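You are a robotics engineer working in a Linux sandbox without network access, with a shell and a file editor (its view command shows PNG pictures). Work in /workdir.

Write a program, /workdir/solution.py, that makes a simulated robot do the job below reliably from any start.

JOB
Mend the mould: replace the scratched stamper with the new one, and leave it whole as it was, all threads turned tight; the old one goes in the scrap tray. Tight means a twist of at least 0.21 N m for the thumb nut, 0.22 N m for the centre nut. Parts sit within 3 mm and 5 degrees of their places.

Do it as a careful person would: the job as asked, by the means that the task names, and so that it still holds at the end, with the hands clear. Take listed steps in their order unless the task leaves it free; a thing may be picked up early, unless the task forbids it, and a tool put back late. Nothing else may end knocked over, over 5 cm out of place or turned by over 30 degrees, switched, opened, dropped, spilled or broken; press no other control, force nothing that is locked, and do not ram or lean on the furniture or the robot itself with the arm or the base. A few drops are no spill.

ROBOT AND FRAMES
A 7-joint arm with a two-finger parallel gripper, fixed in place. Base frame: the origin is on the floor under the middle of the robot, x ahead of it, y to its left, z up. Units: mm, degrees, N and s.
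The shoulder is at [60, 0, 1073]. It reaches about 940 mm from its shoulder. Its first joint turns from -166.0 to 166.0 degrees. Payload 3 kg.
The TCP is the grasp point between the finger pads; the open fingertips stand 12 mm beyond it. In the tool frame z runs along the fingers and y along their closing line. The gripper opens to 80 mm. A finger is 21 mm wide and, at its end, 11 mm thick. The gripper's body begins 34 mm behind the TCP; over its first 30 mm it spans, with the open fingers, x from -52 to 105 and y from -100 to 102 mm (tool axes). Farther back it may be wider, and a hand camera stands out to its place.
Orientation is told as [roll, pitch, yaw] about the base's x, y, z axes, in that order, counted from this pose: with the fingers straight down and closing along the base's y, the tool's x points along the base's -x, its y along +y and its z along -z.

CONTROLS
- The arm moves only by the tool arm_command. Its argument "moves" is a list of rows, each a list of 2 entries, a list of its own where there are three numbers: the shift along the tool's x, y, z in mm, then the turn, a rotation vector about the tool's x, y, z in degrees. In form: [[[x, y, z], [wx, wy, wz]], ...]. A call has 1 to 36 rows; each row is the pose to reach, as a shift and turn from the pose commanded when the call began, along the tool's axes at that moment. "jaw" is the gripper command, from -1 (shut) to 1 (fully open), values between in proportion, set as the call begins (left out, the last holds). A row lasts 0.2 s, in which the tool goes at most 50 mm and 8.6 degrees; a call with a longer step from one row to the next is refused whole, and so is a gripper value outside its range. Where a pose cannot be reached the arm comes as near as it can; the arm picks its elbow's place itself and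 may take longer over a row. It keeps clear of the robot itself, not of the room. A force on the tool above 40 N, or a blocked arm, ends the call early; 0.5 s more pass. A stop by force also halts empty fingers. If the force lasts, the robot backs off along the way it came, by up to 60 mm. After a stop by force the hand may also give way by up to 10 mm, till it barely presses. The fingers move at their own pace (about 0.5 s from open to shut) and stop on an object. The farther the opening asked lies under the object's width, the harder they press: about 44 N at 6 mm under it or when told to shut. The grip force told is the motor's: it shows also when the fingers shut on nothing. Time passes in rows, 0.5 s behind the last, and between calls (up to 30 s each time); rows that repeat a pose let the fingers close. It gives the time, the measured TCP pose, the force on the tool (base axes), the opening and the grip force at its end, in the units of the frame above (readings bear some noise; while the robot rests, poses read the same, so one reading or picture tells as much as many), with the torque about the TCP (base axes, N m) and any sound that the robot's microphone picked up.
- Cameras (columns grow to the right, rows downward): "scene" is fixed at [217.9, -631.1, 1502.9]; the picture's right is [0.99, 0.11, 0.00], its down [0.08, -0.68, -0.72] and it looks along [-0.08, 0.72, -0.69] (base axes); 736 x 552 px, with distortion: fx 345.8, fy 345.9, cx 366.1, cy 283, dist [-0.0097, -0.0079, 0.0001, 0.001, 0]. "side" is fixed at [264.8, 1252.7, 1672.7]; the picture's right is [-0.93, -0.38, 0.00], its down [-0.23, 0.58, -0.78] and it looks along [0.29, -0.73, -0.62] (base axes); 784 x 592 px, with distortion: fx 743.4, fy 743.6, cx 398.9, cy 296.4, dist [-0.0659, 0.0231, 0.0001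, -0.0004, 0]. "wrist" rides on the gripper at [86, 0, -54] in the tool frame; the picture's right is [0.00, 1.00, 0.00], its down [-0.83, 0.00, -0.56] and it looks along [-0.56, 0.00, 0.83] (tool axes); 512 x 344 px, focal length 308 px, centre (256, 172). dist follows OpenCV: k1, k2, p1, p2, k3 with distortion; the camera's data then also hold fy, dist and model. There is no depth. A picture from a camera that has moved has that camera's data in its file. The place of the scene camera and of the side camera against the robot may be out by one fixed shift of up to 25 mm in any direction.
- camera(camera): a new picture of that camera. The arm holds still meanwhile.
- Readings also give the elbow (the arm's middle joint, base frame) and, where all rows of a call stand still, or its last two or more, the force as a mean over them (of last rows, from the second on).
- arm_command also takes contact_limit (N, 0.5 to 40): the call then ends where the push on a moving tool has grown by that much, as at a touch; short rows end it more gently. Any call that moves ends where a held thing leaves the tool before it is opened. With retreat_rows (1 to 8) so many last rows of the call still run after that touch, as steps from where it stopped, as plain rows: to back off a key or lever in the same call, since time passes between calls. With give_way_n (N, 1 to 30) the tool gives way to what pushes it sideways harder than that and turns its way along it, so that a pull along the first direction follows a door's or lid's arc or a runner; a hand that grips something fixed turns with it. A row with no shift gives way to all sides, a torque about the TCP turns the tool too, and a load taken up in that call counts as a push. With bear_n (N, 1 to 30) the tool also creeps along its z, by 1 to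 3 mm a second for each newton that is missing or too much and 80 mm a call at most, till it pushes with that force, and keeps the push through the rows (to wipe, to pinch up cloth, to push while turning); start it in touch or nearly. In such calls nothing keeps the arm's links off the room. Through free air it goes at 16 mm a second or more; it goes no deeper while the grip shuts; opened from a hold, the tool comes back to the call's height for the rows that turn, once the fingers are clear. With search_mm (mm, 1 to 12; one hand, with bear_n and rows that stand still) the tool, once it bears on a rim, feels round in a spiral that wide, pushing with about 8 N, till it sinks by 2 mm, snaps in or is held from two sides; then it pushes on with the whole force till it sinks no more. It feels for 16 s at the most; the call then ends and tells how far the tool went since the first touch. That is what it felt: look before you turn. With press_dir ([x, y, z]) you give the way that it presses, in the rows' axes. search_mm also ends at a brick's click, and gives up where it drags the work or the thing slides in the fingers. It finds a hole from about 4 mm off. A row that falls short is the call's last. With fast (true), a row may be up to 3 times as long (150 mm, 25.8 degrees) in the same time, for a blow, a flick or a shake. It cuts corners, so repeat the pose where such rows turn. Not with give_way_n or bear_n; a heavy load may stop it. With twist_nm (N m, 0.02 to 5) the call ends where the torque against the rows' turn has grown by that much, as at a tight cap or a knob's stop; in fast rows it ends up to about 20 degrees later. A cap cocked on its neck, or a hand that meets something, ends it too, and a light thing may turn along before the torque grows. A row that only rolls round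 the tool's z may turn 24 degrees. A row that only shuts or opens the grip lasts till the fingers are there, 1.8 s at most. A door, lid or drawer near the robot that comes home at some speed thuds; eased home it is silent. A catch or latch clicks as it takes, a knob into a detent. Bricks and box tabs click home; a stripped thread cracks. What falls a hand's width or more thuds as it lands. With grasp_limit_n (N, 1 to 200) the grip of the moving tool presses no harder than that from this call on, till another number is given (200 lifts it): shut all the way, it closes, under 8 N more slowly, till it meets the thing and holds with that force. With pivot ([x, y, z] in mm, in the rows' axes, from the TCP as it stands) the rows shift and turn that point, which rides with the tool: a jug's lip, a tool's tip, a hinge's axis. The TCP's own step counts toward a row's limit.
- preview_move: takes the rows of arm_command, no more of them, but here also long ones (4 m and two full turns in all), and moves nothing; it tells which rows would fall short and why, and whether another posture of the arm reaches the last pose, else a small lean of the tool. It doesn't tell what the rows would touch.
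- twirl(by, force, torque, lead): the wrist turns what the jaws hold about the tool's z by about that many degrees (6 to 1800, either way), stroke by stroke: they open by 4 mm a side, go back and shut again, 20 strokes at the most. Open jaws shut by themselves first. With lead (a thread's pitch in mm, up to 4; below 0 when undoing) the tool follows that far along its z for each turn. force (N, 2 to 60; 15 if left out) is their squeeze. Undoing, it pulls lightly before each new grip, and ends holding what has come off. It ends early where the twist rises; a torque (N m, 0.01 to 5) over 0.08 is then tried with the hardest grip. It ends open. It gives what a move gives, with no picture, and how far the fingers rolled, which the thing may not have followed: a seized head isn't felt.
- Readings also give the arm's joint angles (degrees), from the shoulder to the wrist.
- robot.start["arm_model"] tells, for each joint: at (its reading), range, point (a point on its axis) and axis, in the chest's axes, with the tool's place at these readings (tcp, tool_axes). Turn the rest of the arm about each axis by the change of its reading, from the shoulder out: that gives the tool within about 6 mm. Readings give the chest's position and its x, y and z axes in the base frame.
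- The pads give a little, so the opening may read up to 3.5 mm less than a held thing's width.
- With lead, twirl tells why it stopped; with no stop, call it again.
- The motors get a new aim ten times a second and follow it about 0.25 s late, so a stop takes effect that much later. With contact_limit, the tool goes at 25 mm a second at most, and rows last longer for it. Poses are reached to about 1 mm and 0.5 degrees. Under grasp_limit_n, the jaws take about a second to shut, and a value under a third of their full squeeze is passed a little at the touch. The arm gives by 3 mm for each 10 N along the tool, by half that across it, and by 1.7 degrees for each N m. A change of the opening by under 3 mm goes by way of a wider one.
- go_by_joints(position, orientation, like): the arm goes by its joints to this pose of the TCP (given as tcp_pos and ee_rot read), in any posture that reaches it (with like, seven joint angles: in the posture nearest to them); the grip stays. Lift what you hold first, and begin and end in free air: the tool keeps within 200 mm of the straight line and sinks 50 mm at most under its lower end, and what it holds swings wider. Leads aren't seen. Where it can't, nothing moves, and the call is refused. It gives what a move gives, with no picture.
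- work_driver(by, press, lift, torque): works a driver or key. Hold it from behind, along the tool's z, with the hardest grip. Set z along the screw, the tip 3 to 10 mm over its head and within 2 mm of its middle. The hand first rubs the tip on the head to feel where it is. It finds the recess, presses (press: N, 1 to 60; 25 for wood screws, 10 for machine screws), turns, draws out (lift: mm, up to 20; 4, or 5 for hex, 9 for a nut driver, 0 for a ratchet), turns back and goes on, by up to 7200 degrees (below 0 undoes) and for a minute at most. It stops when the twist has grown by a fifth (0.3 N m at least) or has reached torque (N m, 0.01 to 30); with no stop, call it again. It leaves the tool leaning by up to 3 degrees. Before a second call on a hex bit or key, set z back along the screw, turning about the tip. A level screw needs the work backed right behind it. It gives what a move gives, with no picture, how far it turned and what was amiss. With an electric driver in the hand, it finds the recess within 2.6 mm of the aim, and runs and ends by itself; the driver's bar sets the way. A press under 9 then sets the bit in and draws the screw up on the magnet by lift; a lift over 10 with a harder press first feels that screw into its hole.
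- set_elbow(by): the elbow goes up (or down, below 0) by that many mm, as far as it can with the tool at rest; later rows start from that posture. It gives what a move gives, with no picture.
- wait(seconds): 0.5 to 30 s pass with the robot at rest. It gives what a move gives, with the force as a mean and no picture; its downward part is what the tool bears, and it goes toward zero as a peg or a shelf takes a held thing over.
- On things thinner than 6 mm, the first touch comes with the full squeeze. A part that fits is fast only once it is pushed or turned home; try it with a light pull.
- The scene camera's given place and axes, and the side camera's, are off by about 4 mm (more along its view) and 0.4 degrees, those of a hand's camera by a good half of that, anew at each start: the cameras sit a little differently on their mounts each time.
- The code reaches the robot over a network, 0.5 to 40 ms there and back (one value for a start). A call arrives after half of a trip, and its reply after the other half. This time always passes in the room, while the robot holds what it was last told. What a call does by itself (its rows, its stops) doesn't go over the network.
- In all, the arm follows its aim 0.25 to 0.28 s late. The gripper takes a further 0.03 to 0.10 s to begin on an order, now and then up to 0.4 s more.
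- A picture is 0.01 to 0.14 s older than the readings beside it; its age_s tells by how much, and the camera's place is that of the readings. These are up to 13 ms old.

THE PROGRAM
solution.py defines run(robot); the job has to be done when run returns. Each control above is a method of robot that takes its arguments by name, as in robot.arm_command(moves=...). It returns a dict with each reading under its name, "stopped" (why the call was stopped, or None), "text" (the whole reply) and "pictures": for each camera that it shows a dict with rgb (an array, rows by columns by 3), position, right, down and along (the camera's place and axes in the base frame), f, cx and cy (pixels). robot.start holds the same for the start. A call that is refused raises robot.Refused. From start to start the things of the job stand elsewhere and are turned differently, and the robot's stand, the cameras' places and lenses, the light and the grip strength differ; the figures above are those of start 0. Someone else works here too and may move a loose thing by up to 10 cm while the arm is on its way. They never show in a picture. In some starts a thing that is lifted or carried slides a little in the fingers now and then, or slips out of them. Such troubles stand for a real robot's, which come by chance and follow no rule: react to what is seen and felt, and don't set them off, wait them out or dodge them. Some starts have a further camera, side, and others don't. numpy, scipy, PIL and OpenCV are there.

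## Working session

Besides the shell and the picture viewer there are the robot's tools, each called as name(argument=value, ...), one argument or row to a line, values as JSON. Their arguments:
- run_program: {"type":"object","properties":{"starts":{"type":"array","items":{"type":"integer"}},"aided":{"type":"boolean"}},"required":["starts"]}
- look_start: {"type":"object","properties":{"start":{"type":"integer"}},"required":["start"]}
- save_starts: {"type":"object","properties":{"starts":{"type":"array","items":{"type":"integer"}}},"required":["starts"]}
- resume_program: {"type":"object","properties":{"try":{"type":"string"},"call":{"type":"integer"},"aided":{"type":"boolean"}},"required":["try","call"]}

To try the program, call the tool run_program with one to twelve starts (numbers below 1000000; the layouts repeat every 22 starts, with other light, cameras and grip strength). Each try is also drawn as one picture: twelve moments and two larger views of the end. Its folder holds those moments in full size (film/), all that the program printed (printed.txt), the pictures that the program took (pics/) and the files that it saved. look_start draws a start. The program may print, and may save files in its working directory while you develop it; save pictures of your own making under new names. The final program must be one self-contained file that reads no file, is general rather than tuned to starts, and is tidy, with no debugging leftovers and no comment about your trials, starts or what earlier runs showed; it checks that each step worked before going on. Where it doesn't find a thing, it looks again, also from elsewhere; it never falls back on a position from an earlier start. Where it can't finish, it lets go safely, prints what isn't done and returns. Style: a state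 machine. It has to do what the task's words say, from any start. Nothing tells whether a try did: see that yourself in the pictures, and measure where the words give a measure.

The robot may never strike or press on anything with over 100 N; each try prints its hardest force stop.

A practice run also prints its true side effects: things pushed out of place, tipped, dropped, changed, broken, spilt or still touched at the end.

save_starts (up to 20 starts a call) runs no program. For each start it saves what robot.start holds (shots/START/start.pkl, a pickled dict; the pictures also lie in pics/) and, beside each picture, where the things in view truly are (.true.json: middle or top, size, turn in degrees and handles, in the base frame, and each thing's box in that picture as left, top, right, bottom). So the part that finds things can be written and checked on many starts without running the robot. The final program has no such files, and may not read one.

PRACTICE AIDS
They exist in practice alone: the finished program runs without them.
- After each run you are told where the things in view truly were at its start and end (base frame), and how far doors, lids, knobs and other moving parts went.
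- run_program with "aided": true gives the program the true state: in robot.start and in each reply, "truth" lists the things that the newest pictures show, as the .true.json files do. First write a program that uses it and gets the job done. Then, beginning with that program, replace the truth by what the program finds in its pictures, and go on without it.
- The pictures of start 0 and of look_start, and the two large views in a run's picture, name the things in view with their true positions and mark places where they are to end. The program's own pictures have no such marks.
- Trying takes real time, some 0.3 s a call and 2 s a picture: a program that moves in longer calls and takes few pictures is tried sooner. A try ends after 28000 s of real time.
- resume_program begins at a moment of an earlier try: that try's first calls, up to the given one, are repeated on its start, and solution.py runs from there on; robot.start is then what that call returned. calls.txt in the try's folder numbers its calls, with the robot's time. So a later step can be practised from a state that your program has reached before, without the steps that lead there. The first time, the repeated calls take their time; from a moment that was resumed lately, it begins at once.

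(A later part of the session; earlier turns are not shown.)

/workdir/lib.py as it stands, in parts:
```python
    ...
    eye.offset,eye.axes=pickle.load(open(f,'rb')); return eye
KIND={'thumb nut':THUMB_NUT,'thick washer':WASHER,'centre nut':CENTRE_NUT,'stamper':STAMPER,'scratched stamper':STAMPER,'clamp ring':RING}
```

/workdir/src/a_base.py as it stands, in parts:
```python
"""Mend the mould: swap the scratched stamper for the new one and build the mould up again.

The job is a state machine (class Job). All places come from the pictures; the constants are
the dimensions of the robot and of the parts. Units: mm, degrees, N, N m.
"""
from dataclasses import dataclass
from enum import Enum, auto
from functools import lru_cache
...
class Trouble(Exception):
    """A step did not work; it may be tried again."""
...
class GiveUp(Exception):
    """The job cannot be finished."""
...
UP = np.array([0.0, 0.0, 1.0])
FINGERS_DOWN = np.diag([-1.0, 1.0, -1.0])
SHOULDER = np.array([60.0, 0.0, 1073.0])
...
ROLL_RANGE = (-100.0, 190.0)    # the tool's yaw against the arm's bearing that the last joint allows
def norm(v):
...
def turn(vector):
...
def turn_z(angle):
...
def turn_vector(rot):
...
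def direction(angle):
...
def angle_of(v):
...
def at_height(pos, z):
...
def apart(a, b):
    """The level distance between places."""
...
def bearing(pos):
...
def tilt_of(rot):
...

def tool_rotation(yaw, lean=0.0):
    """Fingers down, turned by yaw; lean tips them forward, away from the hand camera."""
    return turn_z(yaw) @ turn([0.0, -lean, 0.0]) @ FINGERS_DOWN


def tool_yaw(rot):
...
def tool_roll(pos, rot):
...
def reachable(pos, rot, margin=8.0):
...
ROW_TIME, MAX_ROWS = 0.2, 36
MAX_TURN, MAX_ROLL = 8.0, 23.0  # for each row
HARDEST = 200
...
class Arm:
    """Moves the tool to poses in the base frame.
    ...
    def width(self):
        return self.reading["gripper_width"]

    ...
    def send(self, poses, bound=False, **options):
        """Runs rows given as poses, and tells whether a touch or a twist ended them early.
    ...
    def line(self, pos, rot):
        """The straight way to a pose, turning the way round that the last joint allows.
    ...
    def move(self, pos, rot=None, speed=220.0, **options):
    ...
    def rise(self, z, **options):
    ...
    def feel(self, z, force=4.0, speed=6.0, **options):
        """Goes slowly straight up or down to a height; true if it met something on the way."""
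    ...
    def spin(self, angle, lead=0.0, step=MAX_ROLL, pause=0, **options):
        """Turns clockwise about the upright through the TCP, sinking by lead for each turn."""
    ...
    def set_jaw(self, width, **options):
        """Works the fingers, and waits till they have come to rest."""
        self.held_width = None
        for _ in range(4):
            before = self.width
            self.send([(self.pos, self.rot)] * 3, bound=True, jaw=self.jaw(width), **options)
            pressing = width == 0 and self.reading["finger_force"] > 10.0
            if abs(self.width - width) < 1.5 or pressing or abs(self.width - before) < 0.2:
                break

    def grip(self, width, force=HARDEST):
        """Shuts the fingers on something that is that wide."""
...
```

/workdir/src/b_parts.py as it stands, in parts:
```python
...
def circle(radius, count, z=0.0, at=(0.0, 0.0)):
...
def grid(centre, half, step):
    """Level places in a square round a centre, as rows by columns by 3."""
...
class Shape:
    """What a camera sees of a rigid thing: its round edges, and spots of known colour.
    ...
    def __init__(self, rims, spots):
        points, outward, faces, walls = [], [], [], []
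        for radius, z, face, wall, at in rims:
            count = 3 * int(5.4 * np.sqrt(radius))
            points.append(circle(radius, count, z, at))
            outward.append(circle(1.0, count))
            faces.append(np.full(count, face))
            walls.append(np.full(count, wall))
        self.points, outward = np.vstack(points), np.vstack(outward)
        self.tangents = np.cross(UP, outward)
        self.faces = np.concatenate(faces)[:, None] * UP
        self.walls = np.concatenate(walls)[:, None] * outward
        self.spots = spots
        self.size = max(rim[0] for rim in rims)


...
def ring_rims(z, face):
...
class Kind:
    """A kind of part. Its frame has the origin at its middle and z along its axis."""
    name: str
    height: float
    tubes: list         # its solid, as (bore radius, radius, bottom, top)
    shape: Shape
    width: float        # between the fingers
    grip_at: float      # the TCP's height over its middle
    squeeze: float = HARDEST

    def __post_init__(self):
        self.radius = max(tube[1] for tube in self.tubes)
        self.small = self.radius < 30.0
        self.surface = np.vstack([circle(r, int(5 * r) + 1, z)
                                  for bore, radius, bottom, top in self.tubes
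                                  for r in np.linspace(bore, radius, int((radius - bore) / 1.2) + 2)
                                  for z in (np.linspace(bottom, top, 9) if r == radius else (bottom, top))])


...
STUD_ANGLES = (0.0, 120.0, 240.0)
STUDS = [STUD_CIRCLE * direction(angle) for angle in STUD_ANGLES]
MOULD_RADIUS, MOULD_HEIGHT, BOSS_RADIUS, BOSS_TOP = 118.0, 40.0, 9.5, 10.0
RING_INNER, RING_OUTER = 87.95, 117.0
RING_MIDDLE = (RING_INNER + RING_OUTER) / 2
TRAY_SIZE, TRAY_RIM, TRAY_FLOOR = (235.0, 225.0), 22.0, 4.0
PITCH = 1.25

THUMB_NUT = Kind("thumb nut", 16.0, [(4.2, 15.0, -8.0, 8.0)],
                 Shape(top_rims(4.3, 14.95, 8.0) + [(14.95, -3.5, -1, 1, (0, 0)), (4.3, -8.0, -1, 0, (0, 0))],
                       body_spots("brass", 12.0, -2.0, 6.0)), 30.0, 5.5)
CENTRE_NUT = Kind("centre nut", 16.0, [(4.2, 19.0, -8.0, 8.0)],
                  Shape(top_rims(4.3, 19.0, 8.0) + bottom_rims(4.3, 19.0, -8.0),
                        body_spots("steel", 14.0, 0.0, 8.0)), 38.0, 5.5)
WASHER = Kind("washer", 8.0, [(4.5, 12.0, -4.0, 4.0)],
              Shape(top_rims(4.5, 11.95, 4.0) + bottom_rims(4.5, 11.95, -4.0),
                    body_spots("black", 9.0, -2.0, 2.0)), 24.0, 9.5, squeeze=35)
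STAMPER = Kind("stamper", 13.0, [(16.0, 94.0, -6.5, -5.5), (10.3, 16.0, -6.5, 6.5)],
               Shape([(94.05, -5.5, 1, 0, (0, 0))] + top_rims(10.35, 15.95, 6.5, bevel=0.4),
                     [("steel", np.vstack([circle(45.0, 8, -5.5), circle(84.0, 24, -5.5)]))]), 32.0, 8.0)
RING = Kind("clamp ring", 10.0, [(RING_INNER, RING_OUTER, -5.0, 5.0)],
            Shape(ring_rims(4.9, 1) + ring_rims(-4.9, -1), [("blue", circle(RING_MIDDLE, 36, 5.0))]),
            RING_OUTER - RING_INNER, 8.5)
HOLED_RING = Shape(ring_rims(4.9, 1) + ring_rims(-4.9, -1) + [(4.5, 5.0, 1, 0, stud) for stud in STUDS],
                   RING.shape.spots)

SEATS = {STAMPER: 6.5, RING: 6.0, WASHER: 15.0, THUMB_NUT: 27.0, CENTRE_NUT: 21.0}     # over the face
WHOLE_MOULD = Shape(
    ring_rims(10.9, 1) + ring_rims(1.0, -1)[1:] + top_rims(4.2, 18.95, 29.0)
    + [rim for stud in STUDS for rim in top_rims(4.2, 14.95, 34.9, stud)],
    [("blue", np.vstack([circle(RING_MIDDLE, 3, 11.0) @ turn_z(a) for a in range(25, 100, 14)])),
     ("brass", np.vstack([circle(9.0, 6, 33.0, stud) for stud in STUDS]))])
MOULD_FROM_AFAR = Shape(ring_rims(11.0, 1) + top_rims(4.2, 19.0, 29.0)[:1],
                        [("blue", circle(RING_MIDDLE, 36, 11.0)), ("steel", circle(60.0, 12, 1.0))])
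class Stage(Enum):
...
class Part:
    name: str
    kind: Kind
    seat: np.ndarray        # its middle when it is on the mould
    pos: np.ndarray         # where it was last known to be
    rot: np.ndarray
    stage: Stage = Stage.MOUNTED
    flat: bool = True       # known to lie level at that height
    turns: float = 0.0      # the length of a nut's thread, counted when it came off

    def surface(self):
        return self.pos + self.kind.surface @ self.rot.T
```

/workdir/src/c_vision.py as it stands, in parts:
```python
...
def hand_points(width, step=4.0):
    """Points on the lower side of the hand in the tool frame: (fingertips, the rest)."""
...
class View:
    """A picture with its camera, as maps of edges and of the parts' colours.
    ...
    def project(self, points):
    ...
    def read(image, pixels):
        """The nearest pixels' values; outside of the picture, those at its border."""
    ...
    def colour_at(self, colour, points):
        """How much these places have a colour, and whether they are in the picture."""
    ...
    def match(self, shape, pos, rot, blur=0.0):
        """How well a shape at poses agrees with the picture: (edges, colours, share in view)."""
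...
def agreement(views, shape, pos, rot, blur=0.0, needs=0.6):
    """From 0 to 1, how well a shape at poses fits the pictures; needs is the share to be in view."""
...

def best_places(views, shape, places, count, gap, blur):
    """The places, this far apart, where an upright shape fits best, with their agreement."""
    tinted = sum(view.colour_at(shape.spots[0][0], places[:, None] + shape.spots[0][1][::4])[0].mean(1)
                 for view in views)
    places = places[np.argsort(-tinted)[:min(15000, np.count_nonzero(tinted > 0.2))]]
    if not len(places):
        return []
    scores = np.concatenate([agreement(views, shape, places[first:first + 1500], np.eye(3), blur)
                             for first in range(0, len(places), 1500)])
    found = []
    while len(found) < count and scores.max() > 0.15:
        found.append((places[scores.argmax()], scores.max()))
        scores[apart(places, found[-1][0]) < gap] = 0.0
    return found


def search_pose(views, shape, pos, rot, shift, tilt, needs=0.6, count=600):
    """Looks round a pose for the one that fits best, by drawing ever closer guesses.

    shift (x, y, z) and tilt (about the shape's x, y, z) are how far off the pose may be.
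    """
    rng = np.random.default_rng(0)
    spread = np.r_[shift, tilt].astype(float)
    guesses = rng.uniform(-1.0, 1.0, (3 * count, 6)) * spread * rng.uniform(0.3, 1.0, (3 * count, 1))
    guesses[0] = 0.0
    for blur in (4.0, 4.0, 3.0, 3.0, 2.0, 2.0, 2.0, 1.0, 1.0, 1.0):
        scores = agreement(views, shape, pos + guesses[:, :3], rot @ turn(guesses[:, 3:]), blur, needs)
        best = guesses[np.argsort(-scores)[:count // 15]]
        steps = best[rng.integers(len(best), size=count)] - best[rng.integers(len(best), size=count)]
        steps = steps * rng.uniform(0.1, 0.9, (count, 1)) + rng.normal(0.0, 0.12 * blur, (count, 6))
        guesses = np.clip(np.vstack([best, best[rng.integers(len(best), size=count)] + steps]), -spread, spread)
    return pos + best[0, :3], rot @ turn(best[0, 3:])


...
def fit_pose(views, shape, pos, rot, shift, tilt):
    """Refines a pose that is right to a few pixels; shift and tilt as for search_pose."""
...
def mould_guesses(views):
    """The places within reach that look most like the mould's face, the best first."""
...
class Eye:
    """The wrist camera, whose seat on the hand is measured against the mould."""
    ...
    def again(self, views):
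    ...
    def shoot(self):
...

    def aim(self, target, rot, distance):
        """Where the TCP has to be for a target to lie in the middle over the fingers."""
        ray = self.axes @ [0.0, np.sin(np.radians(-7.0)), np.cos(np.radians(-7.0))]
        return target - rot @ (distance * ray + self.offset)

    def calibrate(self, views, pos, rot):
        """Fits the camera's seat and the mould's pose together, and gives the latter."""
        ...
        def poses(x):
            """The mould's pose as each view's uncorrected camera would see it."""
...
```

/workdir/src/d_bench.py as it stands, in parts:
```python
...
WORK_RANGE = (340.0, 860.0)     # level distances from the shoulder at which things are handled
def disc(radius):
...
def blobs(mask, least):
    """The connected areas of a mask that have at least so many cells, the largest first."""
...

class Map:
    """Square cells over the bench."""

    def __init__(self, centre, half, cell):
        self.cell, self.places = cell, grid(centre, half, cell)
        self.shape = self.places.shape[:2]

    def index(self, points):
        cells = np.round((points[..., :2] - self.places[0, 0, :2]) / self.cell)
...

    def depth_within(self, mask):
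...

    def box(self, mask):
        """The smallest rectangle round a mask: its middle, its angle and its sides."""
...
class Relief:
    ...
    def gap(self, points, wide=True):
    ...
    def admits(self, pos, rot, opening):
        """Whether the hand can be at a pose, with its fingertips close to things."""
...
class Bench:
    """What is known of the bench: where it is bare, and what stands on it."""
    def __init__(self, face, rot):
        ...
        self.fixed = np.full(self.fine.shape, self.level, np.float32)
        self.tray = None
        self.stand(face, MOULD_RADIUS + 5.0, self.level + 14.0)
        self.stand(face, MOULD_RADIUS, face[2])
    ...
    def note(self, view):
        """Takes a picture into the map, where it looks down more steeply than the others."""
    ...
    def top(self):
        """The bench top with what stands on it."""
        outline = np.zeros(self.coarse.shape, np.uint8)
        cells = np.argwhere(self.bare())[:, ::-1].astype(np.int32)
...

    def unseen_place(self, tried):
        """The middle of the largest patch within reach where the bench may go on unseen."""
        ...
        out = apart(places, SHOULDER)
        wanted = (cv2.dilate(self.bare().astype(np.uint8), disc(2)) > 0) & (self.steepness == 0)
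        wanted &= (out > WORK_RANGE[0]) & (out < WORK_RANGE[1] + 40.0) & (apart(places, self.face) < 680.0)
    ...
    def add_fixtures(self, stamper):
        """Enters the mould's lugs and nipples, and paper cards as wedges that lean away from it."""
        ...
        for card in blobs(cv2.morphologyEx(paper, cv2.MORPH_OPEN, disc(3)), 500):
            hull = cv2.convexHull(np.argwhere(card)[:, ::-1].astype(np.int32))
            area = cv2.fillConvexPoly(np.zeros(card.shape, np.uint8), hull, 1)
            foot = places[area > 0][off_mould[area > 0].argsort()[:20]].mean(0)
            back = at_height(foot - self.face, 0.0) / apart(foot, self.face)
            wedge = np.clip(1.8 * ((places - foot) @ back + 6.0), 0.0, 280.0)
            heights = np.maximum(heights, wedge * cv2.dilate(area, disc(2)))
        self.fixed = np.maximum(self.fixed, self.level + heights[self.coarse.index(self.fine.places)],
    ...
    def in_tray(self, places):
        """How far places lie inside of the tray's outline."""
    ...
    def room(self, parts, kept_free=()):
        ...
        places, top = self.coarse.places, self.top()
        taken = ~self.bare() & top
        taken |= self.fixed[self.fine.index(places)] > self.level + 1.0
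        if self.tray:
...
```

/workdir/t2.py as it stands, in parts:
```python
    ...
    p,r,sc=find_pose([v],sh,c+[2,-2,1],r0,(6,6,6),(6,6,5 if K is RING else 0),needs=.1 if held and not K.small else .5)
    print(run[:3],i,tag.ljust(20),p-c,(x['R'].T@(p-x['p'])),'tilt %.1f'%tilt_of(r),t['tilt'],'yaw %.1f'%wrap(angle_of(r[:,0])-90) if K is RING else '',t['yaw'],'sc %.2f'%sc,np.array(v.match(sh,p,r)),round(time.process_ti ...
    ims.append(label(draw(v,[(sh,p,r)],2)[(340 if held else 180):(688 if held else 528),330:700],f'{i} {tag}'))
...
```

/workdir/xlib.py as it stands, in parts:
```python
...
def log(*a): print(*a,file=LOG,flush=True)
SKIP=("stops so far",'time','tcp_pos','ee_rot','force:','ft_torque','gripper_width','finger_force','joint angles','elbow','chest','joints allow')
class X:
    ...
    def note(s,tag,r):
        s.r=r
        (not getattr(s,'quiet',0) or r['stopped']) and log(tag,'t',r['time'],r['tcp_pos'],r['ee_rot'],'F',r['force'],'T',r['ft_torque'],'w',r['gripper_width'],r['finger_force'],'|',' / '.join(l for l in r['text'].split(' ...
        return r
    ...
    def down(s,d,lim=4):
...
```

```bash
cd /workdir && python3 - <<'E'
s=open('src/b_parts.py').read()
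s=s.replace('''        self.size = max(rim[0] for rim in rims)
''','''
    def moved(self, pos, rot):
        other = copy(self)
        other.points = pos + self.points @ rot.T
        other.tangents, other.faces, other.walls = (v @ rot.T for v in (self.tangents, self.faces, self.walls))
        other.spots = [(colour, pos + spots @ rot.T) for colour, spots in self.spots]
        return other
''')
s=s.replace('''HOLED_RING = Shape(ring_rims(4.9, 1) + ring_rims(-4.9, -1) + [(4.5, 5.0, 1, 0, stud) for stud in STUDS],
                   RING.shape.spots)
''','''HOLE_RIMS = [(4.5, 5.0, 1, 0, stud) for stud in STUDS]
HOLES = Shape(HOLE_RIMS, [])
HOLED_RING = Shape(ring_rims(4.9, 1) + ring_rims(-4.9, -1) + HOLE_RIMS, RING.shape.spots)
''')
s=s.replace('''    squeeze: float = HARDEST

''','''    seen_from: float    # the camera's distance for a close look
    squeeze: float = HARDEST

''')
s=s.replace('-2.0, 6.0)), 30.0, 5.5)','-2.0, 6.0)), 30.0, 5.5, 150.0)').replace('38.0, 5.5)','38.0, 5.5, 150.0)').replace('24.0, 9.5, squeeze','24.0, 9.5, 150.0, squeeze').replace('32.0, 8.0)','32.0, 8.0, 260.0)').replace('RING_OUTER - RING_INNER, 8.5)','RING_OUTER - RING_INNER, 8.5, 330.0)')
s=s.replace('''        self.surface = np.vstack([circle(r, int(5 * r) + 1, z)
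                                  for bore, radius, bottom, top in self.tubes
                                  for r in np.linspace(bore, radius, int((radius - bore) / 1.2) + 2)
                                  for z in (np.linspace(bottom, top, 9) if r == radius else (bottom, top))])
''','''        self.surface, self.hull = self.points(1.2), self.points(8.0)

    def points(self, step):
        return np.vstack([circle(r, int(6.3 * r / step) + 1, z) for bore, radius, bottom, top in self.tubes
                          for r in np.linspace(bore, radius, int((radius - bore) / step) + 2)
                          for z in np.linspace(bottom, top, 2 + int((top - bottom) / step) * (r == radius))])
''')
open('src/b_parts.py','w').write(s)
s=open('src/a_base.py').read()
s=s.replace("from dataclasses import dataclass\n","from copy import copy\nfrom dataclasses import dataclass\n")
s=s.replace('''def tool_rotation(''','''def levelling(axis):
    """The least turn that brings an axis upright."""
    sideways = np.cross(axis, UP)
    return turn(sideways / (norm(sideways) + 1e-9) * np.degrees(np.arccos(np.clip(axis[2], -1.0, 1.0))))


def tool_rotation(''')
open('src/a_base.py','w').write(s)
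E
cat > src/e_hand.py <<'E'

# ---------------------------------------------------------------- getting about

@dataclass
class Load:
    """A held part, with its pose in the tool frame."""
    part: Part
    pos: np.ndarray
    rot: np.ndarray


class Site:
    """The robot at its bench: all that is known, and the ways between poses."""

    def __init__(self, robot):
        self.robot = robot
        self.arm = Arm(robot)
        self.eye = Eye(robot, self.arm)
        self.bench = None
        self.parts = []
        self.load = None

    def lying(self, but=None):
        return [part for part in self.parts if part is not but and not (self.load and part is self.load.part)]

    def relief(self, but=None):
        return self.bench.relief(self.lying(but))

    def load_pose(self):
        return self.arm.pos + self.arm.rot @ self.load.pos, self.arm.rot @ self.load.rot

    def lowest(self, relief, pos, rot, margin=10.0):
        """The least height of the TCP at which the hand and its load pass over everything."""
        points = list(hand_points(round(self.arm.width), 8.0))
        if self.load:
            points.append(self.load.pos + self.load.part.kind.hull @ self.load.rot.T)
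        points = pos + np.vstack(points) @ rot.T
        return pos[2] + margin - min(relief.gap(points), points[:, 2].min() - self.bench.level - 18.0)

    def travel(self, pos, rot):
        """Goes to a pose, or as low over it as is safe, keeping just above what is on the way."""
        arm = self.arm
        speed = 120.0 if self.load else 200.0
        if self.bench is None:
            return arm.move(pos, rot, speed)
        relief = self.relief()
        arm.rise(self.lowest(relief, arm.pos, arm.rot), speed=60.0)
        pos = at_height(pos, max(pos[2], self.lowest(relief, pos, rot)))
        way, angle = arm.line(pos, rot)
        shares = np.r_[0.0, arm.shares(max(norm(pos - arm.pos) / (speed * ROW_TIME), angle / MAX_TURN))]
        heights = np.array([way(t)[0][2] for t in shares])
        for k in range(len(shares) - 1):
            need = max(self.lowest(relief, *way(t)) for t in np.linspace(shares[k], shares[k + 1], 4))
            rows_off = np.maximum(abs(np.arange(len(shares)) - k) - 1, 0)
            heights = np.maximum(heights, need - 20.0 * rows_off)
        arm.rise(heights[0], speed=speed)
        arm.run([(at_height(way(t)[0], z), way(t)[1]) for t, z in zip(shares[1:], heights[1:])])
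        if arm.pos[2] > pos[2] + 1.0:
            arm.move(pos, rot, speed)

    def look(self, target, distance, yaw=None, lean=0.0):
        """Takes a picture of a place, from the pose nearest to the one asked that the arm can take."""
        yaw = bearing(target) if yaw is None else yaw
        relief = self.bench and self.relief()
        options = [(abs(swing) / 25.0 + abs(tip) / 8.0 + more / 40.0, yaw + swing, lean + tip, distance + more)
                   for swing in range(-180, 180, 20) for tip in range(-48, 49, 8) for more in (0, 60, 140)
                   if -32.0 <= lean + tip <= 40.0]
        for _, yaw, lean, distance in sorted(options):
            rot = tool_rotation(yaw, lean)
            pos = self.eye.aim(target, rot, distance)
            if (reachable(pos, rot, 20.0) and apart(pos, SHOULDER) > 300.0
                    and (not relief or self.lowest(relief, pos, rot) <= pos[2])):
                self.travel(pos, rot)
                return self.eye.shoot()
        raise Trouble("a place cannot be looked at")


# ---------------------------------------------------------------- finding things

WELL_SEEN, SEEN = 0.66, 0.52    # agreements between a shape and its pictures


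class Scout:
    """Finds the things of the job with the cameras."""

    def __init__(self, site):
        self.site = site

    def mould_places(self):
        """Places where the mould may be: by the fixed cameras, then by looking round."""
        site = self.site
        pictures = site.robot.start["pictures"]
        yield from mould_guesses([View(picture, site.eye.bench) for picture in pictures.values()])[:2]
        out, height, ahead = apart(site.arm.pos, SHOULDER), site.arm.pos[2], bearing(site.arm.pos)
        for swing in (0.0, 35.0, 70.0, 0.0, -35.0, -70.0):
            pos = at_height(SHOULDER + max(out, 420.0) * direction(ahead + swing), height)
            site.travel(pos, tool_rotation(ahead + swing))
            scene = site.robot.camera(camera="scene")["pictures"]["scene"]
            yield from mould_guesses([site.eye.shoot(), View(scene, site.eye.bench)])[:1]

    def find_mould(self):
        """Finds the mould, and measures it and the camera's seat from all sides."""
        site = self.site
        for guess in self.mould_places():
            view = site.look(guess + 20.0 * UP, 380.0)
            pos, _ = search_pose([view], MOULD_FROM_AFAR, guess, np.eye(3), (80, 80, 80), (0, 0, 0))
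            pos, rot, score = find_pose([view], WHOLE_MOULD, pos, np.eye(3), (12, 12, 20), (0, 0, 60))
            if score > WELL_SEEN:
                break
        else:
            raise GiveUp("the mould was not found")
        site.eye.learn_bench(view, pos + circle(MOULD_RADIUS + 55.0, 90, -MOULD_HEIGHT))
        views = [view] + [site.look(pos + 10.0 * UP, 225.0, bearing(pos) + swing, lean) for swing, lean in (
            (0, 28), (-80, 24), (-80, -26), (30, -10), (95, -26), (95, 24), (175, 0))]
        pos, rot = site.eye.calibrate(site.eye.again(views), pos, rot)
        views = site.eye.again(views)
        if np.median([agreement([view], WHOLE_MOULD, pos, rot) for view in views]) < WELL_SEEN:
            raise Trouble("the mould could not be measured")
        return pos, rot, views

    def survey(self, views):
        """Looks over the bench within reach, and finds the new stamper on it."""
        site, bench, tried = self.site, self.site.bench, []
        for view in views:
            bench.note(view)
        while len(tried) < 10 and (place := bench.unseen_place(tried)) is not None:
            tried.append(place)
            views.append(site.look(place, 420.0, lean=-4.0))
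            bench.note(views[-1])
        places = bench.coarse.places[cv2.dilate(bench.top().astype(np.uint8), disc(5)) > 0]
        places = places[apart(places, bench.face) > MOULD_RADIUS + STAMPER.radius - 15.0] + STAMPER.height / 2 * UP
        guesses = [guess for view in views for guess in best_places([view], STAMPER.shape, places, 1, 0.0, 2.0)]
        if not guesses:
            raise Trouble("the new stamper was not seen")
        return max(guesses, key=lambda guess: guess[1])[0]

    def find_tray(self):
        """Measures the scrap tray by its outline; it is looked for anew each time."""
        site, bench = self.site, self.site.bench
        if bench.tray:
            guesses = [bench.tray[0]]
        else:
            guesses = [bench.coarse.box(blob)[0] for blob in blobs(bench.looks["red"], 300)[:2]]
        for guess in guesses + self.bench_places(bench.face):
            for distance in (400.0, 440.0, 480.0):
                view = site.look(guess, distance, lean=-8.0)
                cells = Map(guess, 320.0, 2.0)
                foot, rim = (view.colour_at("red", cells.places + z * UP)[0] > 0.5 for z in (2.0, TRAY_RIM))
                found = blobs(foot | rim, 1000)
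                if not found:
                    break
                guess, angle, sides = cells.box(found[0] & filled(foot) & filled(rim))
                if abs(np.sort(sides) - np.sort(TRAY_SIZE)).max() < 16.0:
                    bench.tray = (guess, angle, sides)
                    return
        raise GiveUp("the scrap tray was not found")

    def bench_places(self, centre):
        """Places from which the whole bench is seen, the nearest to a centre first."""
        bench = self.site.bench
        places = grid(at_height(centre, bench.level), 1000.0, 200.0).reshape(-1, 3)
        near_top = cv2.dilate(bench.top().astype(np.uint8), disc(15)) > 0
        places = places[near_top[bench.coarse.index(places)] & (apart(places, SHOULDER) < WORK_RANGE[1] + 80.0)]
        return list(places[apart(places, centre).argsort()])

    def locate(self, part):
        """Finds where a loose part lies now: where it was left, else anywhere on the bench."""
        site, kind = self.site, part.kind
        if part.flat:
            view = site.look(part.pos, kind.seen_from, lean=0.0 if kind.small else -10.0)
            pos, _, score = find_pose([view], kind.shape, part.pos, part.rot, (10, 10, 0), (0, 0, 0))
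            if score > WELL_SEEN:
                return self.settle(part, [view], pos, part.rot)
        part.flat = False
        start = at_height(part.pos, site.bench.level + 20.0)
        looks = [(start, 0.0), (start, 150.0)] + [(place, 0.0) for place in self.bench_places(start)[1:]]
        looks += [(site.bench.face, swing) for swing in (-90.0, 30.0, 150.0)]
        refuted = []
        for place, swing in looks:
            view = site.look(place, 300.0 if kind.small else 400.0, bearing(place) + swing, -10.0)
            for guess in self.guesses(part, view):
                if sum(apart(guess, other) < kind.radius for other in refuted) < 2:
                    if self.examine(part, guess, tool_yaw(view.hand[1])):
                        return None
                    refuted.append(guess)
        raise GiveUp(f"the {part.name} was not found")

    def is_other(self, part, pos):
        return any(other.kind is part.kind and apart(other.pos, pos) < 0.7 * part.kind.radius
                   and abs(other.pos[2] - pos[2]) < 25.0 for other in self.site.lying(part))

    def guesses(self, part, view):
        """Places in a picture that look like a part, lying level or not."""
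        bench, kind = self.site.bench, part.kind
        places = grid(at_height(view.hand[0], 0.0), 420.0, 3.0 if kind.small else 6.0).reshape(-1, 3)
        near_top = cv2.dilate(bench.top().astype(np.uint8), disc(15)) > 0
        places = places[near_top[bench.coarse.index(places)]]
        if kind.small:
            places[:, 2] = self.site.relief(part).wide[bench.fine.index(places)] + kind.height / 2
            places = np.vstack([places[places[:, 2] < bench.face[2] + 60.0], part.seat])
        else:
            close = places[apart(places, bench.face) < MOULD_RADIUS + kind.radius]
            places = np.vstack([places + (bench.level + kind.height / 2) * UP]
                               + [close + (bench.level + z) * UP for z in (26.0, 46.0, 62.0, 76.0)])
        places = places[view.read(view.clear, view.project(places)) > 0]
        found = best_places([view], kind.shape, places, 8, kind.radius, 1.5)
        found = [guess for guess in found if guess[1] > (0.5 if kind.small else 0.25)]
        if kind.small:
            colour = kind.shape.spots[0][0]
            patch, around = (view.colour_at(colour, places[:, None] + circle(k * kind.radius, 8))[0].mean(1)
                             for k in (0.45, 1.7))
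            found += [(place, 0.5 * score) for place, score in peaks(places, patch - around, 8, 30.0, 0.55)]
        found = [guess for guess in found if not self.is_other(part, guess[0])]
        return [place for place, _ in sorted(found, key=lambda guess: -guess[1])[:3]]

    def examine(self, part, guess, yaw):
        """Looks at a place from two sides; true if the part is there, in whatever posture."""
        kind = part.kind
        views = [self.site.look(guess, kind.seen_from + 20.0, yaw + swing, -8.0) for swing in (35.0, -35.0)]
        if kind.small:
            starts = [(np.eye(3), 25.0)] + [(turn(tip * direction(angle)), 30.0) for tip, step in
                                            ((180.0, 360), (90.0, 45), (45.0, 60), (135.0, 90))
                                            for angle in range(0, 360, step)]
            shift = (14, 14, 22)
        else:
            starts = [(np.eye(3), 6.0)] + [(turn(14.0 * direction(angle)), 13.0) for angle in range(0, 360, 60)]
            shift = (30, 30, 35)
        fits = []
        for rot, tilt in starts:
            fits.append(find_pose(views, kind.shape, guess, rot, shift, (tilt, tilt, 0)))
            if fits[-1][2] > 0.8:
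                break
        pos, rot, score = max(fits, key=lambda fit: fit[2])
        if score < SEEN or self.is_other(part, pos):
            return False
        if kind is not THUMB_NUT and rot[2, 2] < 0.0:
            rot = rot @ FINGERS_DOWN
        level = levelling(rot[:, 2])
        floor = self.site.relief(part).heights[self.site.bench.fine.index(pos + kind.hull)].max()
        part.flat = rot[2, 2] > 0.995 and abs(pos[2] - kind.height / 2 - floor) < 2.5
        if part.flat:
            pos, rot = fit_pose(views, kind.shape, at_height(pos, floor + kind.height / 2), level @ rot,
                                (2, 2, 0), (0, 0, 0))
        self.settle(part, views, pos, rot)
        return True

    @staticmethod
    def settle(part, views, pos, rot):
        """Enters a part's pose; the ring's turn is read from its holes."""
        if part.kind is RING:
            rot = rot @ turn_z(angle_of(rot.T @ part.rot[:, 0]))
            turns = rot @ turn_z(np.arange(-60.0, 60.0, 0.5))
            scores = sum(view.match(HOLES, np.tile(pos, (len(turns), 1)), turns, 1.0)[0] for view in views)
            free = 0.0 if part.flat else 1.0
            pos, rot = fit_pose(views, HOLED_RING, pos, turns[scores.argmax()], (2, 2, 2 * free), (free, free, 2))
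        part.pos, part.rot = pos, rot

    def is_seated(self, part):
        """Looks whether a part sits at its place on the mould."""
        kind, site = part.kind, self.site
        for swing in (0.0, 70.0):
            view = site.look(part.seat, kind.seen_from, bearing(part.seat) + swing, 8.0 if kind.small else -10.0)
            shift, tilt = ((0.5, 0.5, 12), (0, 0, 0)) if kind.small else ((5, 5, 15), (6, 6, 0))
            pos, rot, score = find_pose([view], kind.shape, part.seat, site.bench.rot, shift, tilt)
            if score > SEEN and norm(pos - part.seat) < 2.4 and tilt_of(rot) < 1.5:
                return True
        return False

    def is_bare(self, view, spot, radius):
        """Whether a picture shows bare bench at a spot; the map is put right if it does not."""
        bench = self.site.bench
        places = grid(spot, radius, 3.0).reshape(-1, 3)
        places = places[(apart(places, spot) < radius) & bench.top()[bench.coarse.index(places)]]
        bare, seen = view.colour_at("bench", places)
        taken = places[(bare < 0.2) & (seen > 0)]
        if len(taken) < max(25, 0.2 * np.sqrt(seen.sum()) ** 1.5):
            return True
        bench.strike_out(taken)
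        return False


# ---------------------------------------------------------------- handling

LEANS = (0.0, 8.0, 14.0, 20.0, -10.0, -20.0, -30.0)
SPARE = 12.0            # how much wider than a part the fingers open
RING_HOLE_OFF = 20.0    # the ring is held this far from a hole, which the camera then sees
ANY_TURN = tuple(sorted(range(-180, 180, 15), key=abs))


def holds(kind, lean, angles=None):
    """The ways to hold a part, as poses of the tool in the part's frame."""
    sag = 12.0 * np.cos(np.radians(lean)) + 10.5 * abs(np.sin(np.radians(lean))) - 12.0
    height = (kind.grip_at + sag) * UP
    if kind is not RING:
        return [(height, tool_rotation(yaw, lean)) for yaw in ANY_TURN]
    return [(RING_MIDDLE * direction(angle) + height, tool_rotation(angle - 90.0 * side, lean)) for side in (1, -1)
            for angle in angles or [hole - side * RING_HOLE_OFF for hole in STUD_ANGLES]]


def strain(pos, rot):
    """How awkward a pose is for the arm."""
    return abs(tool_roll(pos, rot) - 15.0) / 60.0 + max(0.0, apart(pos, SHOULDER) - 720.0) / 30.0


class Handler:
    """Picks parts up and puts them down."""

    def __init__(self, site, scout):
        self.site, self.scout, self.arm = site, scout, site.arm
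        self.kept_free = []

    def can_release(self, relief, kind, hold, pos, rots):
        return any(relief.admits(pos + rot @ hold[0], rot @ hold[1], kind.width + SPARE) for rot in rots)

    def choose_grasp(self, part, goal, rots, leans=LEANS, angles=None):
        """A grasp of a part that also serves at a goal, with the part turned in one of some ways."""
        here, there = self.site.relief(), self.site.relief(part)
        for spare, lift in ((SPARE, 0.0), (SPARE, 1.5), (8.0, 1.5)):
            for lean in leans:
                options = [(part.pos + part.rot @ hold[0] + lift * UP, part.rot @ hold[1], hold)
                           for hold in holds(part.kind, lean, angles)]
                for pos, rot, hold in sorted(options, key=lambda option: strain(*option[:2])):
                    if (here.admits(pos, rot, part.kind.width + spare)
                            and self.can_release(there, part.kind, hold, goal, rots)):
                        return pos, rot, part.kind.width + spare
        return None

    def rough_grasp(self, part):
        """Any grasp of a small part, however it lies; it is then let down as upright as can be."""
        relief, axis, options = self.site.relief(), part.rot[:, 2], []
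        for yaw in np.r_[ANY_TURN, angle_of(axis), angle_of(-axis)]:
            for lean in LEANS + (-40.0,):
                rot = tool_rotation(yaw, lean)
                if abs(rot[:, 1] @ axis) < 0.12:
                    left = abs(np.degrees(np.arctan2(rot[:, 0] @ axis, -rot[:, 2] @ axis)))
                    options += [(max(left, 20.0) + 2.0 * lift + abs(aside), part.pos + lift * UP + aside * rot[:, 0], rot)
                                for lift in (2.0, 5.0, 8.0, 11.0) for aside in (0.0, -6.0, 6.0)]
        for spare in (SPARE, 7.0):
            for _, pos, rot in sorted(options, key=lambda option: option[0]):
                if relief.admits(pos, rot, part.kind.width + spare):
                    return pos, rot, part.kind.width + spare
        return None

    def reach_for(self, pos, rot, opening):
        """Brings the open fingers down round a part."""
        arm = self.arm
        if abs(arm.width - opening) > 2.0:
            arm.set_jaw(opening)
        self.site.travel(pos + 20.0 * UP, rot)
        if arm.move(pos, rot, speed=20.0, contact_limit=5.0):
            if arm.pos[2] > pos[2] + 3.0:
                raise Trouble("the fingers met something on their way down")
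            arm.move(arm.pos + 1.5 * UP, speed=20.0)

    def take(self, part, pos, rot, opening):
        """Grips a part and lifts it clear."""
        self.reach_for(pos, rot, opening)
        self.arm.grip(part.kind.width, part.kind.squeeze)
        self.lift(part)

    def lift(self, part):
        site, arm = self.site, self.arm
        pos = arm.rot.T @ (part.pos - arm.pos)
        if part.kind is not RING:
            pos[1] = 0.0
        site.load, part.stage, part.flat = Load(part, pos, arm.rot.T @ part.rot), Stage.LOOSE, False
        clear = site.lowest(site.relief(), arm.pos, arm.rot, 18.0 if part.kind is RING else 10.0)
        if arm.rise(clear, speed=20.0, contact_limit=16.0):
            raise Trouble(f"the {part.name} does not come free")
        self.measure_load()

    def measure_load(self):
        """Sees how the held part sits in the fingers, and gives the picture."""
        site, load = self.site, self.site.load
        view = site.eye.shoot()
        close = site.eye.view(view.picture, (np.zeros(3), np.eye(3), self.arm.width))
        ring = load.part.kind is RING
        shape = (HOLED_RING if ring else load.part.kind.shape).moved(load.pos, load.rot)
        needs = 0.5 if load.part.kind.small else 0.1
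        shift, tilt = ((7, 2, 7), (6, 6, 4)) if ring else ((7, 1.5, 7), (0, 15, 0))
        pos, rot, score = find_pose([close], shape, np.zeros(3), np.eye(3), shift, tilt, needs)
        if not ring and norm(turn_vector(rot)) < 3.0:
            pos, rot = fit_pose([close], shape, pos + rot @ load.pos - load.pos, np.eye(3), (3, 1, 3), (0, 0, 0))
        if score > 0.4:
            load.pos, load.rot = pos + rot @ load.pos, rot @ load.rot
        return view

    def level_pose(self, goal, rot):
        """The tool's pose, near to a rotation, that has the held part level at a goal."""
        load = self.site.load
        rot = levelling(rot @ load.rot[:, 2]) @ rot
        return goal - rot @ load.pos, rot

    def release_pose(self, goal):
        """The handiest pose of the tool to let the held part go at a goal, as level as can be."""
        relief, load = self.site.relief(), self.site.load
        start = self.arm.rot
        axis = start @ load.rot[:, 2]
        righting = turn_vector(levelling(axis)) if axis[2] > 0.7 else start[:, 1] * np.degrees(
            np.arctan2(np.cross(axis, UP) @ start[:, 1], axis[2]))
        for share in np.linspace(1.0, 0.0, 21):
            options = []
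            for angle in ANY_TURN:
                rot = turn_z(angle) @ turn(share * righting) @ start
                under = (load.part.kind.hull @ (rot @ load.rot)[2]).min() + load.part.kind.height / 2
                options.append((goal - under * UP - rot @ load.pos, rot, abs(angle) / 60.0))
            for lift in (0.0, 2.0, 4.0, 7.0):
                for pos, rot, _ in sorted(options, key=lambda option: strain(*option[:2]) + option[2]):
                    if relief.admits(pos + lift * UP, rot, load.part.kind.width + SPARE):
                        return pos + lift * UP, rot
        raise Trouble(f"the {load.part.name} cannot be put down there")

    def set_down(self, pos, rot):
        """Lowers the held part till it rests, and lets it go."""
        arm = self.arm
        if not arm.move(pos + 6.0 * UP, rot, speed=25.0, contact_limit=5.0):
            arm.feel(pos[2] - 5.0, force=2.5)
        self.let_go()

    def let_go(self):
        site, arm = self.site, self.arm
        part = site.load.part
        part.pos, part.rot = site.load_pose()
        arm.set_jaw(part.kind.width + SPARE)
        site.load = None
        arm.rise(arm.pos[2] + 25.0, speed=25.0, contact_limit=10.0)

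    def choose_spot(self, part):
        """A bare spot of the bench for a part: roomy, within easy reach and near the mould."""
        bench, kind = self.site.bench, part.kind
        places = bench.coarse.places
        room, inside = bench.room(self.site.lying(part), self.kept_free if kind is not RING else ())
        room, inside, out = room - kind.radius, inside - kind.radius, apart(places, SHOULDER)
        if kind.small:
            allowed = (room > 22.0) & (inside > 25.0) & (out > WORK_RANGE[0]) & (out < 770.0)
            cost = 8.0 * np.maximum(45.0 - room, 0.0) + 3.0 * np.maximum(85.0 - inside, 0.0)
        else:
            allowed = (room > 8.0) & (inside > -30.0) & (out > WORK_RANGE[0] + 30.0) & (out < 850.0)
            cost = 12.0 * np.maximum(25.0 - room, 0.0) + 6.0 * np.maximum(15.0 - inside, 0.0)
        cost += apart(places, part.pos) + 2.0 * np.maximum(out - 720.0, 0.0) + 2.0 * np.maximum(420.0 - out, 0.0)
        if not allowed.any():
            raise GiveUp(f"the bench has no room for the {part.name}")
        return places[allowed][cost[allowed].argmin()]

    def ring_spot(self, ring):
        """Finds a spot for the ring, looks that it is bare, and keeps it free of small parts."""
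        for _ in range(4):
            spot = self.choose_spot(ring)
            if self.scout.is_bare(self.site.look(spot, 400.0, lean=-10.0), spot, RING.radius + 4.0):
                self.kept_free = [(spot, RING.radius + 5.0)]
                return spot
        raise Trouble("no bare spot was found for the ring")

    def park_load(self, spot=None):
        """Puts the held part down on the bench."""
        site, part = self.site, self.site.load.part
        for _ in range(5):
            place = self.choose_spot(part) if spot is None else spot
            goal = place + part.kind.height / 2 * UP
            pos, rot = self.release_pose(goal)
            site.travel(pos + (45.0 if part.kind.small else 20.0) * UP, rot)
            view = self.measure_load()
            if not part.kind.small or self.scout.is_bare(view, place, part.kind.radius + 8.0):
                break
        self.set_down(*self.release_pose(goal))
        part.flat = part.rot[2, 2] > 0.98 and abs(part.pos[2] - goal[2]) < 5.0
        if part.flat:
            part.pos, part.rot = at_height(part.pos, goal[2]), levelling(part.rot[:, 2]) @ part.rot
            part.stage = Stage.PARKED

    def park(self, part):
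        """Takes a part from where it has been seen to a spot on the bench."""
        spot = self.ring_spot(part) if part.kind is RING else self.choose_spot(part)
        goal, rots = spot + part.kind.height / 2 * UP, turn_z(np.array(ANY_TURN))
        grasp = part.rot[2, 2] > 0.85 and self.choose_grasp(part, goal, rots)
        if not grasp and part.kind is RING:
            grasp = self.choose_grasp(part, goal, rots, angles=ANY_TURN)
        if not grasp and part.kind.small:
            grasp = self.rough_grasp(part)
        if not grasp:
            raise Trouble(f"the {part.name} lies where the fingers cannot get at it")
        self.take(part, *grasp)
        self.park_load(None if part.kind.small else spot)

    def fetch(self, part, goal, rots, leans=LEANS):
        """Picks a part up in a grasp that serves at a goal; if there is none, it is moved first."""
        for _ in range(4):
            grasp = part.rot[2, 2] > (0.99 if part.kind.small else 0.85) and self.choose_grasp(part, goal, rots, leans)
            if grasp:
                return self.take(part, *grasp)
            self.park(part)
            self.scout.locate(part)
        raise Trouble(f"no grasp of the {part.name} serves")

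    def seat_pose(self, part, rot):
        """The tool's pose that has the held part at its seat."""
        if part.kind is RING:
            rot = self.site.bench.rot @ self.site.load.rot.T
        return self.level_pose(part.seat, rot)

    def hover(self, part, rot):
        """Brings the held part right over its stud; gives the tool's pose with it seated."""
        site = self.site
        site.travel(*self.seat_pose(part, rot))
        for _ in range(3):
            self.measure_load()
            pos, rot = self.seat_pose(part, self.arm.rot)
            change = apart(pos, self.arm.pos) + norm(turn_vector(rot.T @ self.arm.rot))
            self.arm.move(at_height(pos, site.lowest(site.relief(), pos, rot, 6.0)), rot, speed=40.0)
            if change < 2.0:
                break
        return pos, rot

    def feel_for_hole(self):
        arm = self.arm
        arm.send([(arm.pos, arm.rot)] * 5, bear_n=5.0, search_mm=4.0, press_dir=(arm.rot.T @ -UP).round(4).tolist())

    def slip_on(self, part):
        """Lowers the held washer, stamper or ring over its studs on to its seat."""
        arm = self.arm
        rot = self.release_pose(part.seat)[1] if part.kind is not RING else arm.rot
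        for attempt in range(6):
            pos, rot = self.hover(part, rot)
            arm.feel(pos[2] - 3.0, force=3.0, speed=8.0)
            if arm.pos[2] > pos[2] + 3.0 and part.kind is not RING:
                self.feel_for_hole()
            if arm.pos[2] < pos[2] + 3.0:
                return self.let_go()
            arm.rise(self.site.lowest(self.site.relief(), arm.pos, arm.rot), speed=20.0, contact_limit=16.0)
        self.park_load()
        raise Trouble(f"the {part.name} does not go on")


# ---------------------------------------------------------------- threads

RUNNING_GRIP = 20       # N; the fingers slip before they can harm a thread
SNUG = 0.12             # N m
TIGHT = (0.34, 0.34, 0.34, 0.30, 0.30, 0.30, 0.27, 0.27, 0.27, 0.27)    # N m, for each try


@dataclass
class Strokes:
    """The range of rolls through which the hand can turn a nut."""
    lean: float
    least: float
    most: float

    @property
    def span(self):
        return self.most - self.least


class Spanner:
    """Turns nuts with the fingers, stroke by stroke."""

    def __init__(self, site, handler):
        self.site, self.handler, self.arm = site, handler, site.arm

    @staticmethod
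    def pose(nut, lean, roll, height=0.0):
        return (nut.seat + holds(nut.kind, lean)[0][0] + height * UP, tool_rotation(bearing(nut.seat) + roll, lean))

    def plan(self, nut):
        relief, plans = self.site.relief(nut), []
        rolls = np.arange(ROLL_RANGE[0] + 5.0, ROLL_RANGE[1] - 4.0, 5.0)
        for lean in LEANS[:4]:
            free = [relief.admits(*self.pose(nut, lean, roll), nut.kind.width + SPARE) for roll in rolls]
            ends = np.flatnonzero(np.diff(np.r_[False, free, False])).reshape(-1, 2)
            plans += [Strokes(lean, rolls[first], rolls[last - 1]) for first, last in ends]
        if not plans or max(plan.span for plan in plans) < 30.0:
            raise GiveUp(f"the {nut.name} cannot be reached")
        return max(plans, key=lambda plan: plan.span - 2.0 * plan.lean)

    def regrip(self, nut, plan, roll, height, force):
        """Opens, goes round to a roll, and grips the nut, which is that high over its seat."""
        arm = self.arm
        pos, rot = self.pose(nut, plan.lean, roll, height)
        if apart(arm.pos, pos) > 5.0 or abs(arm.pos[2] - pos[2]) > 12.0:
            self.handler.reach_for(pos, rot, nut.kind.width + SPARE)
        else:
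            arm.set_jaw(nut.kind.width + SPARE)
            arm.move(pos, tool_rotation(tool_yaw(arm.rot), plan.lean), speed=40.0)
            if abs(tool_roll(arm.pos, arm.rot) - roll) > 1.0:
                arm.spin(tool_roll(arm.pos, arm.rot) - roll)
            arm.move(pos, rot, speed=40.0)
        arm.grip(nut.kind.width, force)
        nut.pos, nut.rot = nut.seat + height * UP, np.eye(3)

    def comes_off(self):
        """Pulls lightly at the gripped nut."""
        return not self.arm.feel(self.arm.pos[2] + 7.0, force=4.0, speed=5.0)

    def unscrew(self, nut):
        """Undoes a nut and lifts it off its stud."""
        plan, turns = self.plan(nut), 0.0
        start = max(0.0, nut.pos[2] - nut.seat[2])
        while turns < 14.0:
            self.regrip(nut, plan, plan.least, min(start + PITCH * turns, 10.0), HARDEST)
            self.arm.spin(-plan.span, lead=PITCH, bound=True)
            turns += plan.span / 360.0
            height = self.arm.pos[2]
            if start + PITCH * turns > 5.5 and self.comes_off():
                nut.pos = nut.pos + (self.arm.pos[2] - height + PITCH * plan.span / 360.0) * UP
                return self.handler.lift(nut)
        raise Trouble(f"the {nut.name} does not come off")

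    def start_thread(self, nut, plan):
        """Sets the held nut on its stud and turns it till the thread holds it."""
        arm, handler = self.arm, self.handler
        for attempt in range(6):
            pos, rot = handler.hover(nut, self.pose(nut, plan.lean, plan.most)[1])
            arm.feel(pos[2] + 4.0, force=3.0)
            if attempt % 2:
                handler.feel_for_hole()
            arm.spin(plan.span, bear_n=5.0, press_dir=(arm.rot.T @ -UP).round(4).tolist())
            height = self.site.load_pose()[0][2] - nut.seat[2]
            if not self.comes_off():
                self.site.load, nut.stage = None, Stage.MOUNTED
                return height
        handler.park_load()
        raise Trouble(f"the thread of the {nut.name} does not take")

    def run_down(self, nut, plan, height):
        for stroke in range(int(12.0 * 360.0 / plan.span)):
            self.regrip(nut, plan, plan.most, max(0.0, height - PITCH * stroke * plan.span / 360.0), RUNNING_GRIP)
            if self.arm.spin(plan.span, lead=PITCH * (nut.pos[2] > nut.seat[2]), bound=True, twist_nm=SNUG):
                return self.leave(nut)
        raise Trouble(f"the {nut.name} does not come home")

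    def tighten(self, nut):
        """Turns a nut till, in a new grip, it bears the whole twist without going on."""
        arm, plan = self.arm, self.plan(nut)
        middle, stops = np.clip(45.0, plan.least + min(plan.span, 60.0), plan.most), 0
        for twist in TIGHT:
            self.regrip(nut, plan, middle, 0.0, HARDEST)
            stopped = arm.spin(min(plan.span, 60.0), step=2.0, bound=True, twist_nm=twist)
            stops = stops + 1 if stopped else 0
            if stops > 1 and middle - tool_roll(arm.pos, arm.rot) < 9.0:
                return self.leave(nut)
        raise Trouble(f"the {nut.name} does not get tight")

    def leave(self, nut):
        self.arm.set_jaw(nut.kind.width + SPARE)
        self.arm.rise(self.arm.pos[2] + 30.0, speed=25.0, contact_limit=10.0)
E
cat > src/f_job.py <<'E'

# ---------------------------------------------------------------- the job

class State(Enum):
    SURVEY = auto()
    UNSCREW_THUMB_NUTS = auto()
    LIFT_WASHERS = auto()
    LIFT_RING = auto()
    UNSCREW_CENTRE_NUT = auto()
    SCRAP_OLD_STAMPER = auto()
    FIT_NEW_STAMPER = auto()
    SCREW_ON_CENTRE_NUT = auto()
    FIT_RING = auto()
    FIT_WASHERS = auto()
    SCREW_ON_THUMB_NUTS = auto()
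    TIGHTEN_THUMB_NUTS = auto()
    INSPECT = auto()
    DONE = auto()


MOST_TROUBLES = 25      # in one state


class Job:
    """Each state's method checks its own work and gives the next state.

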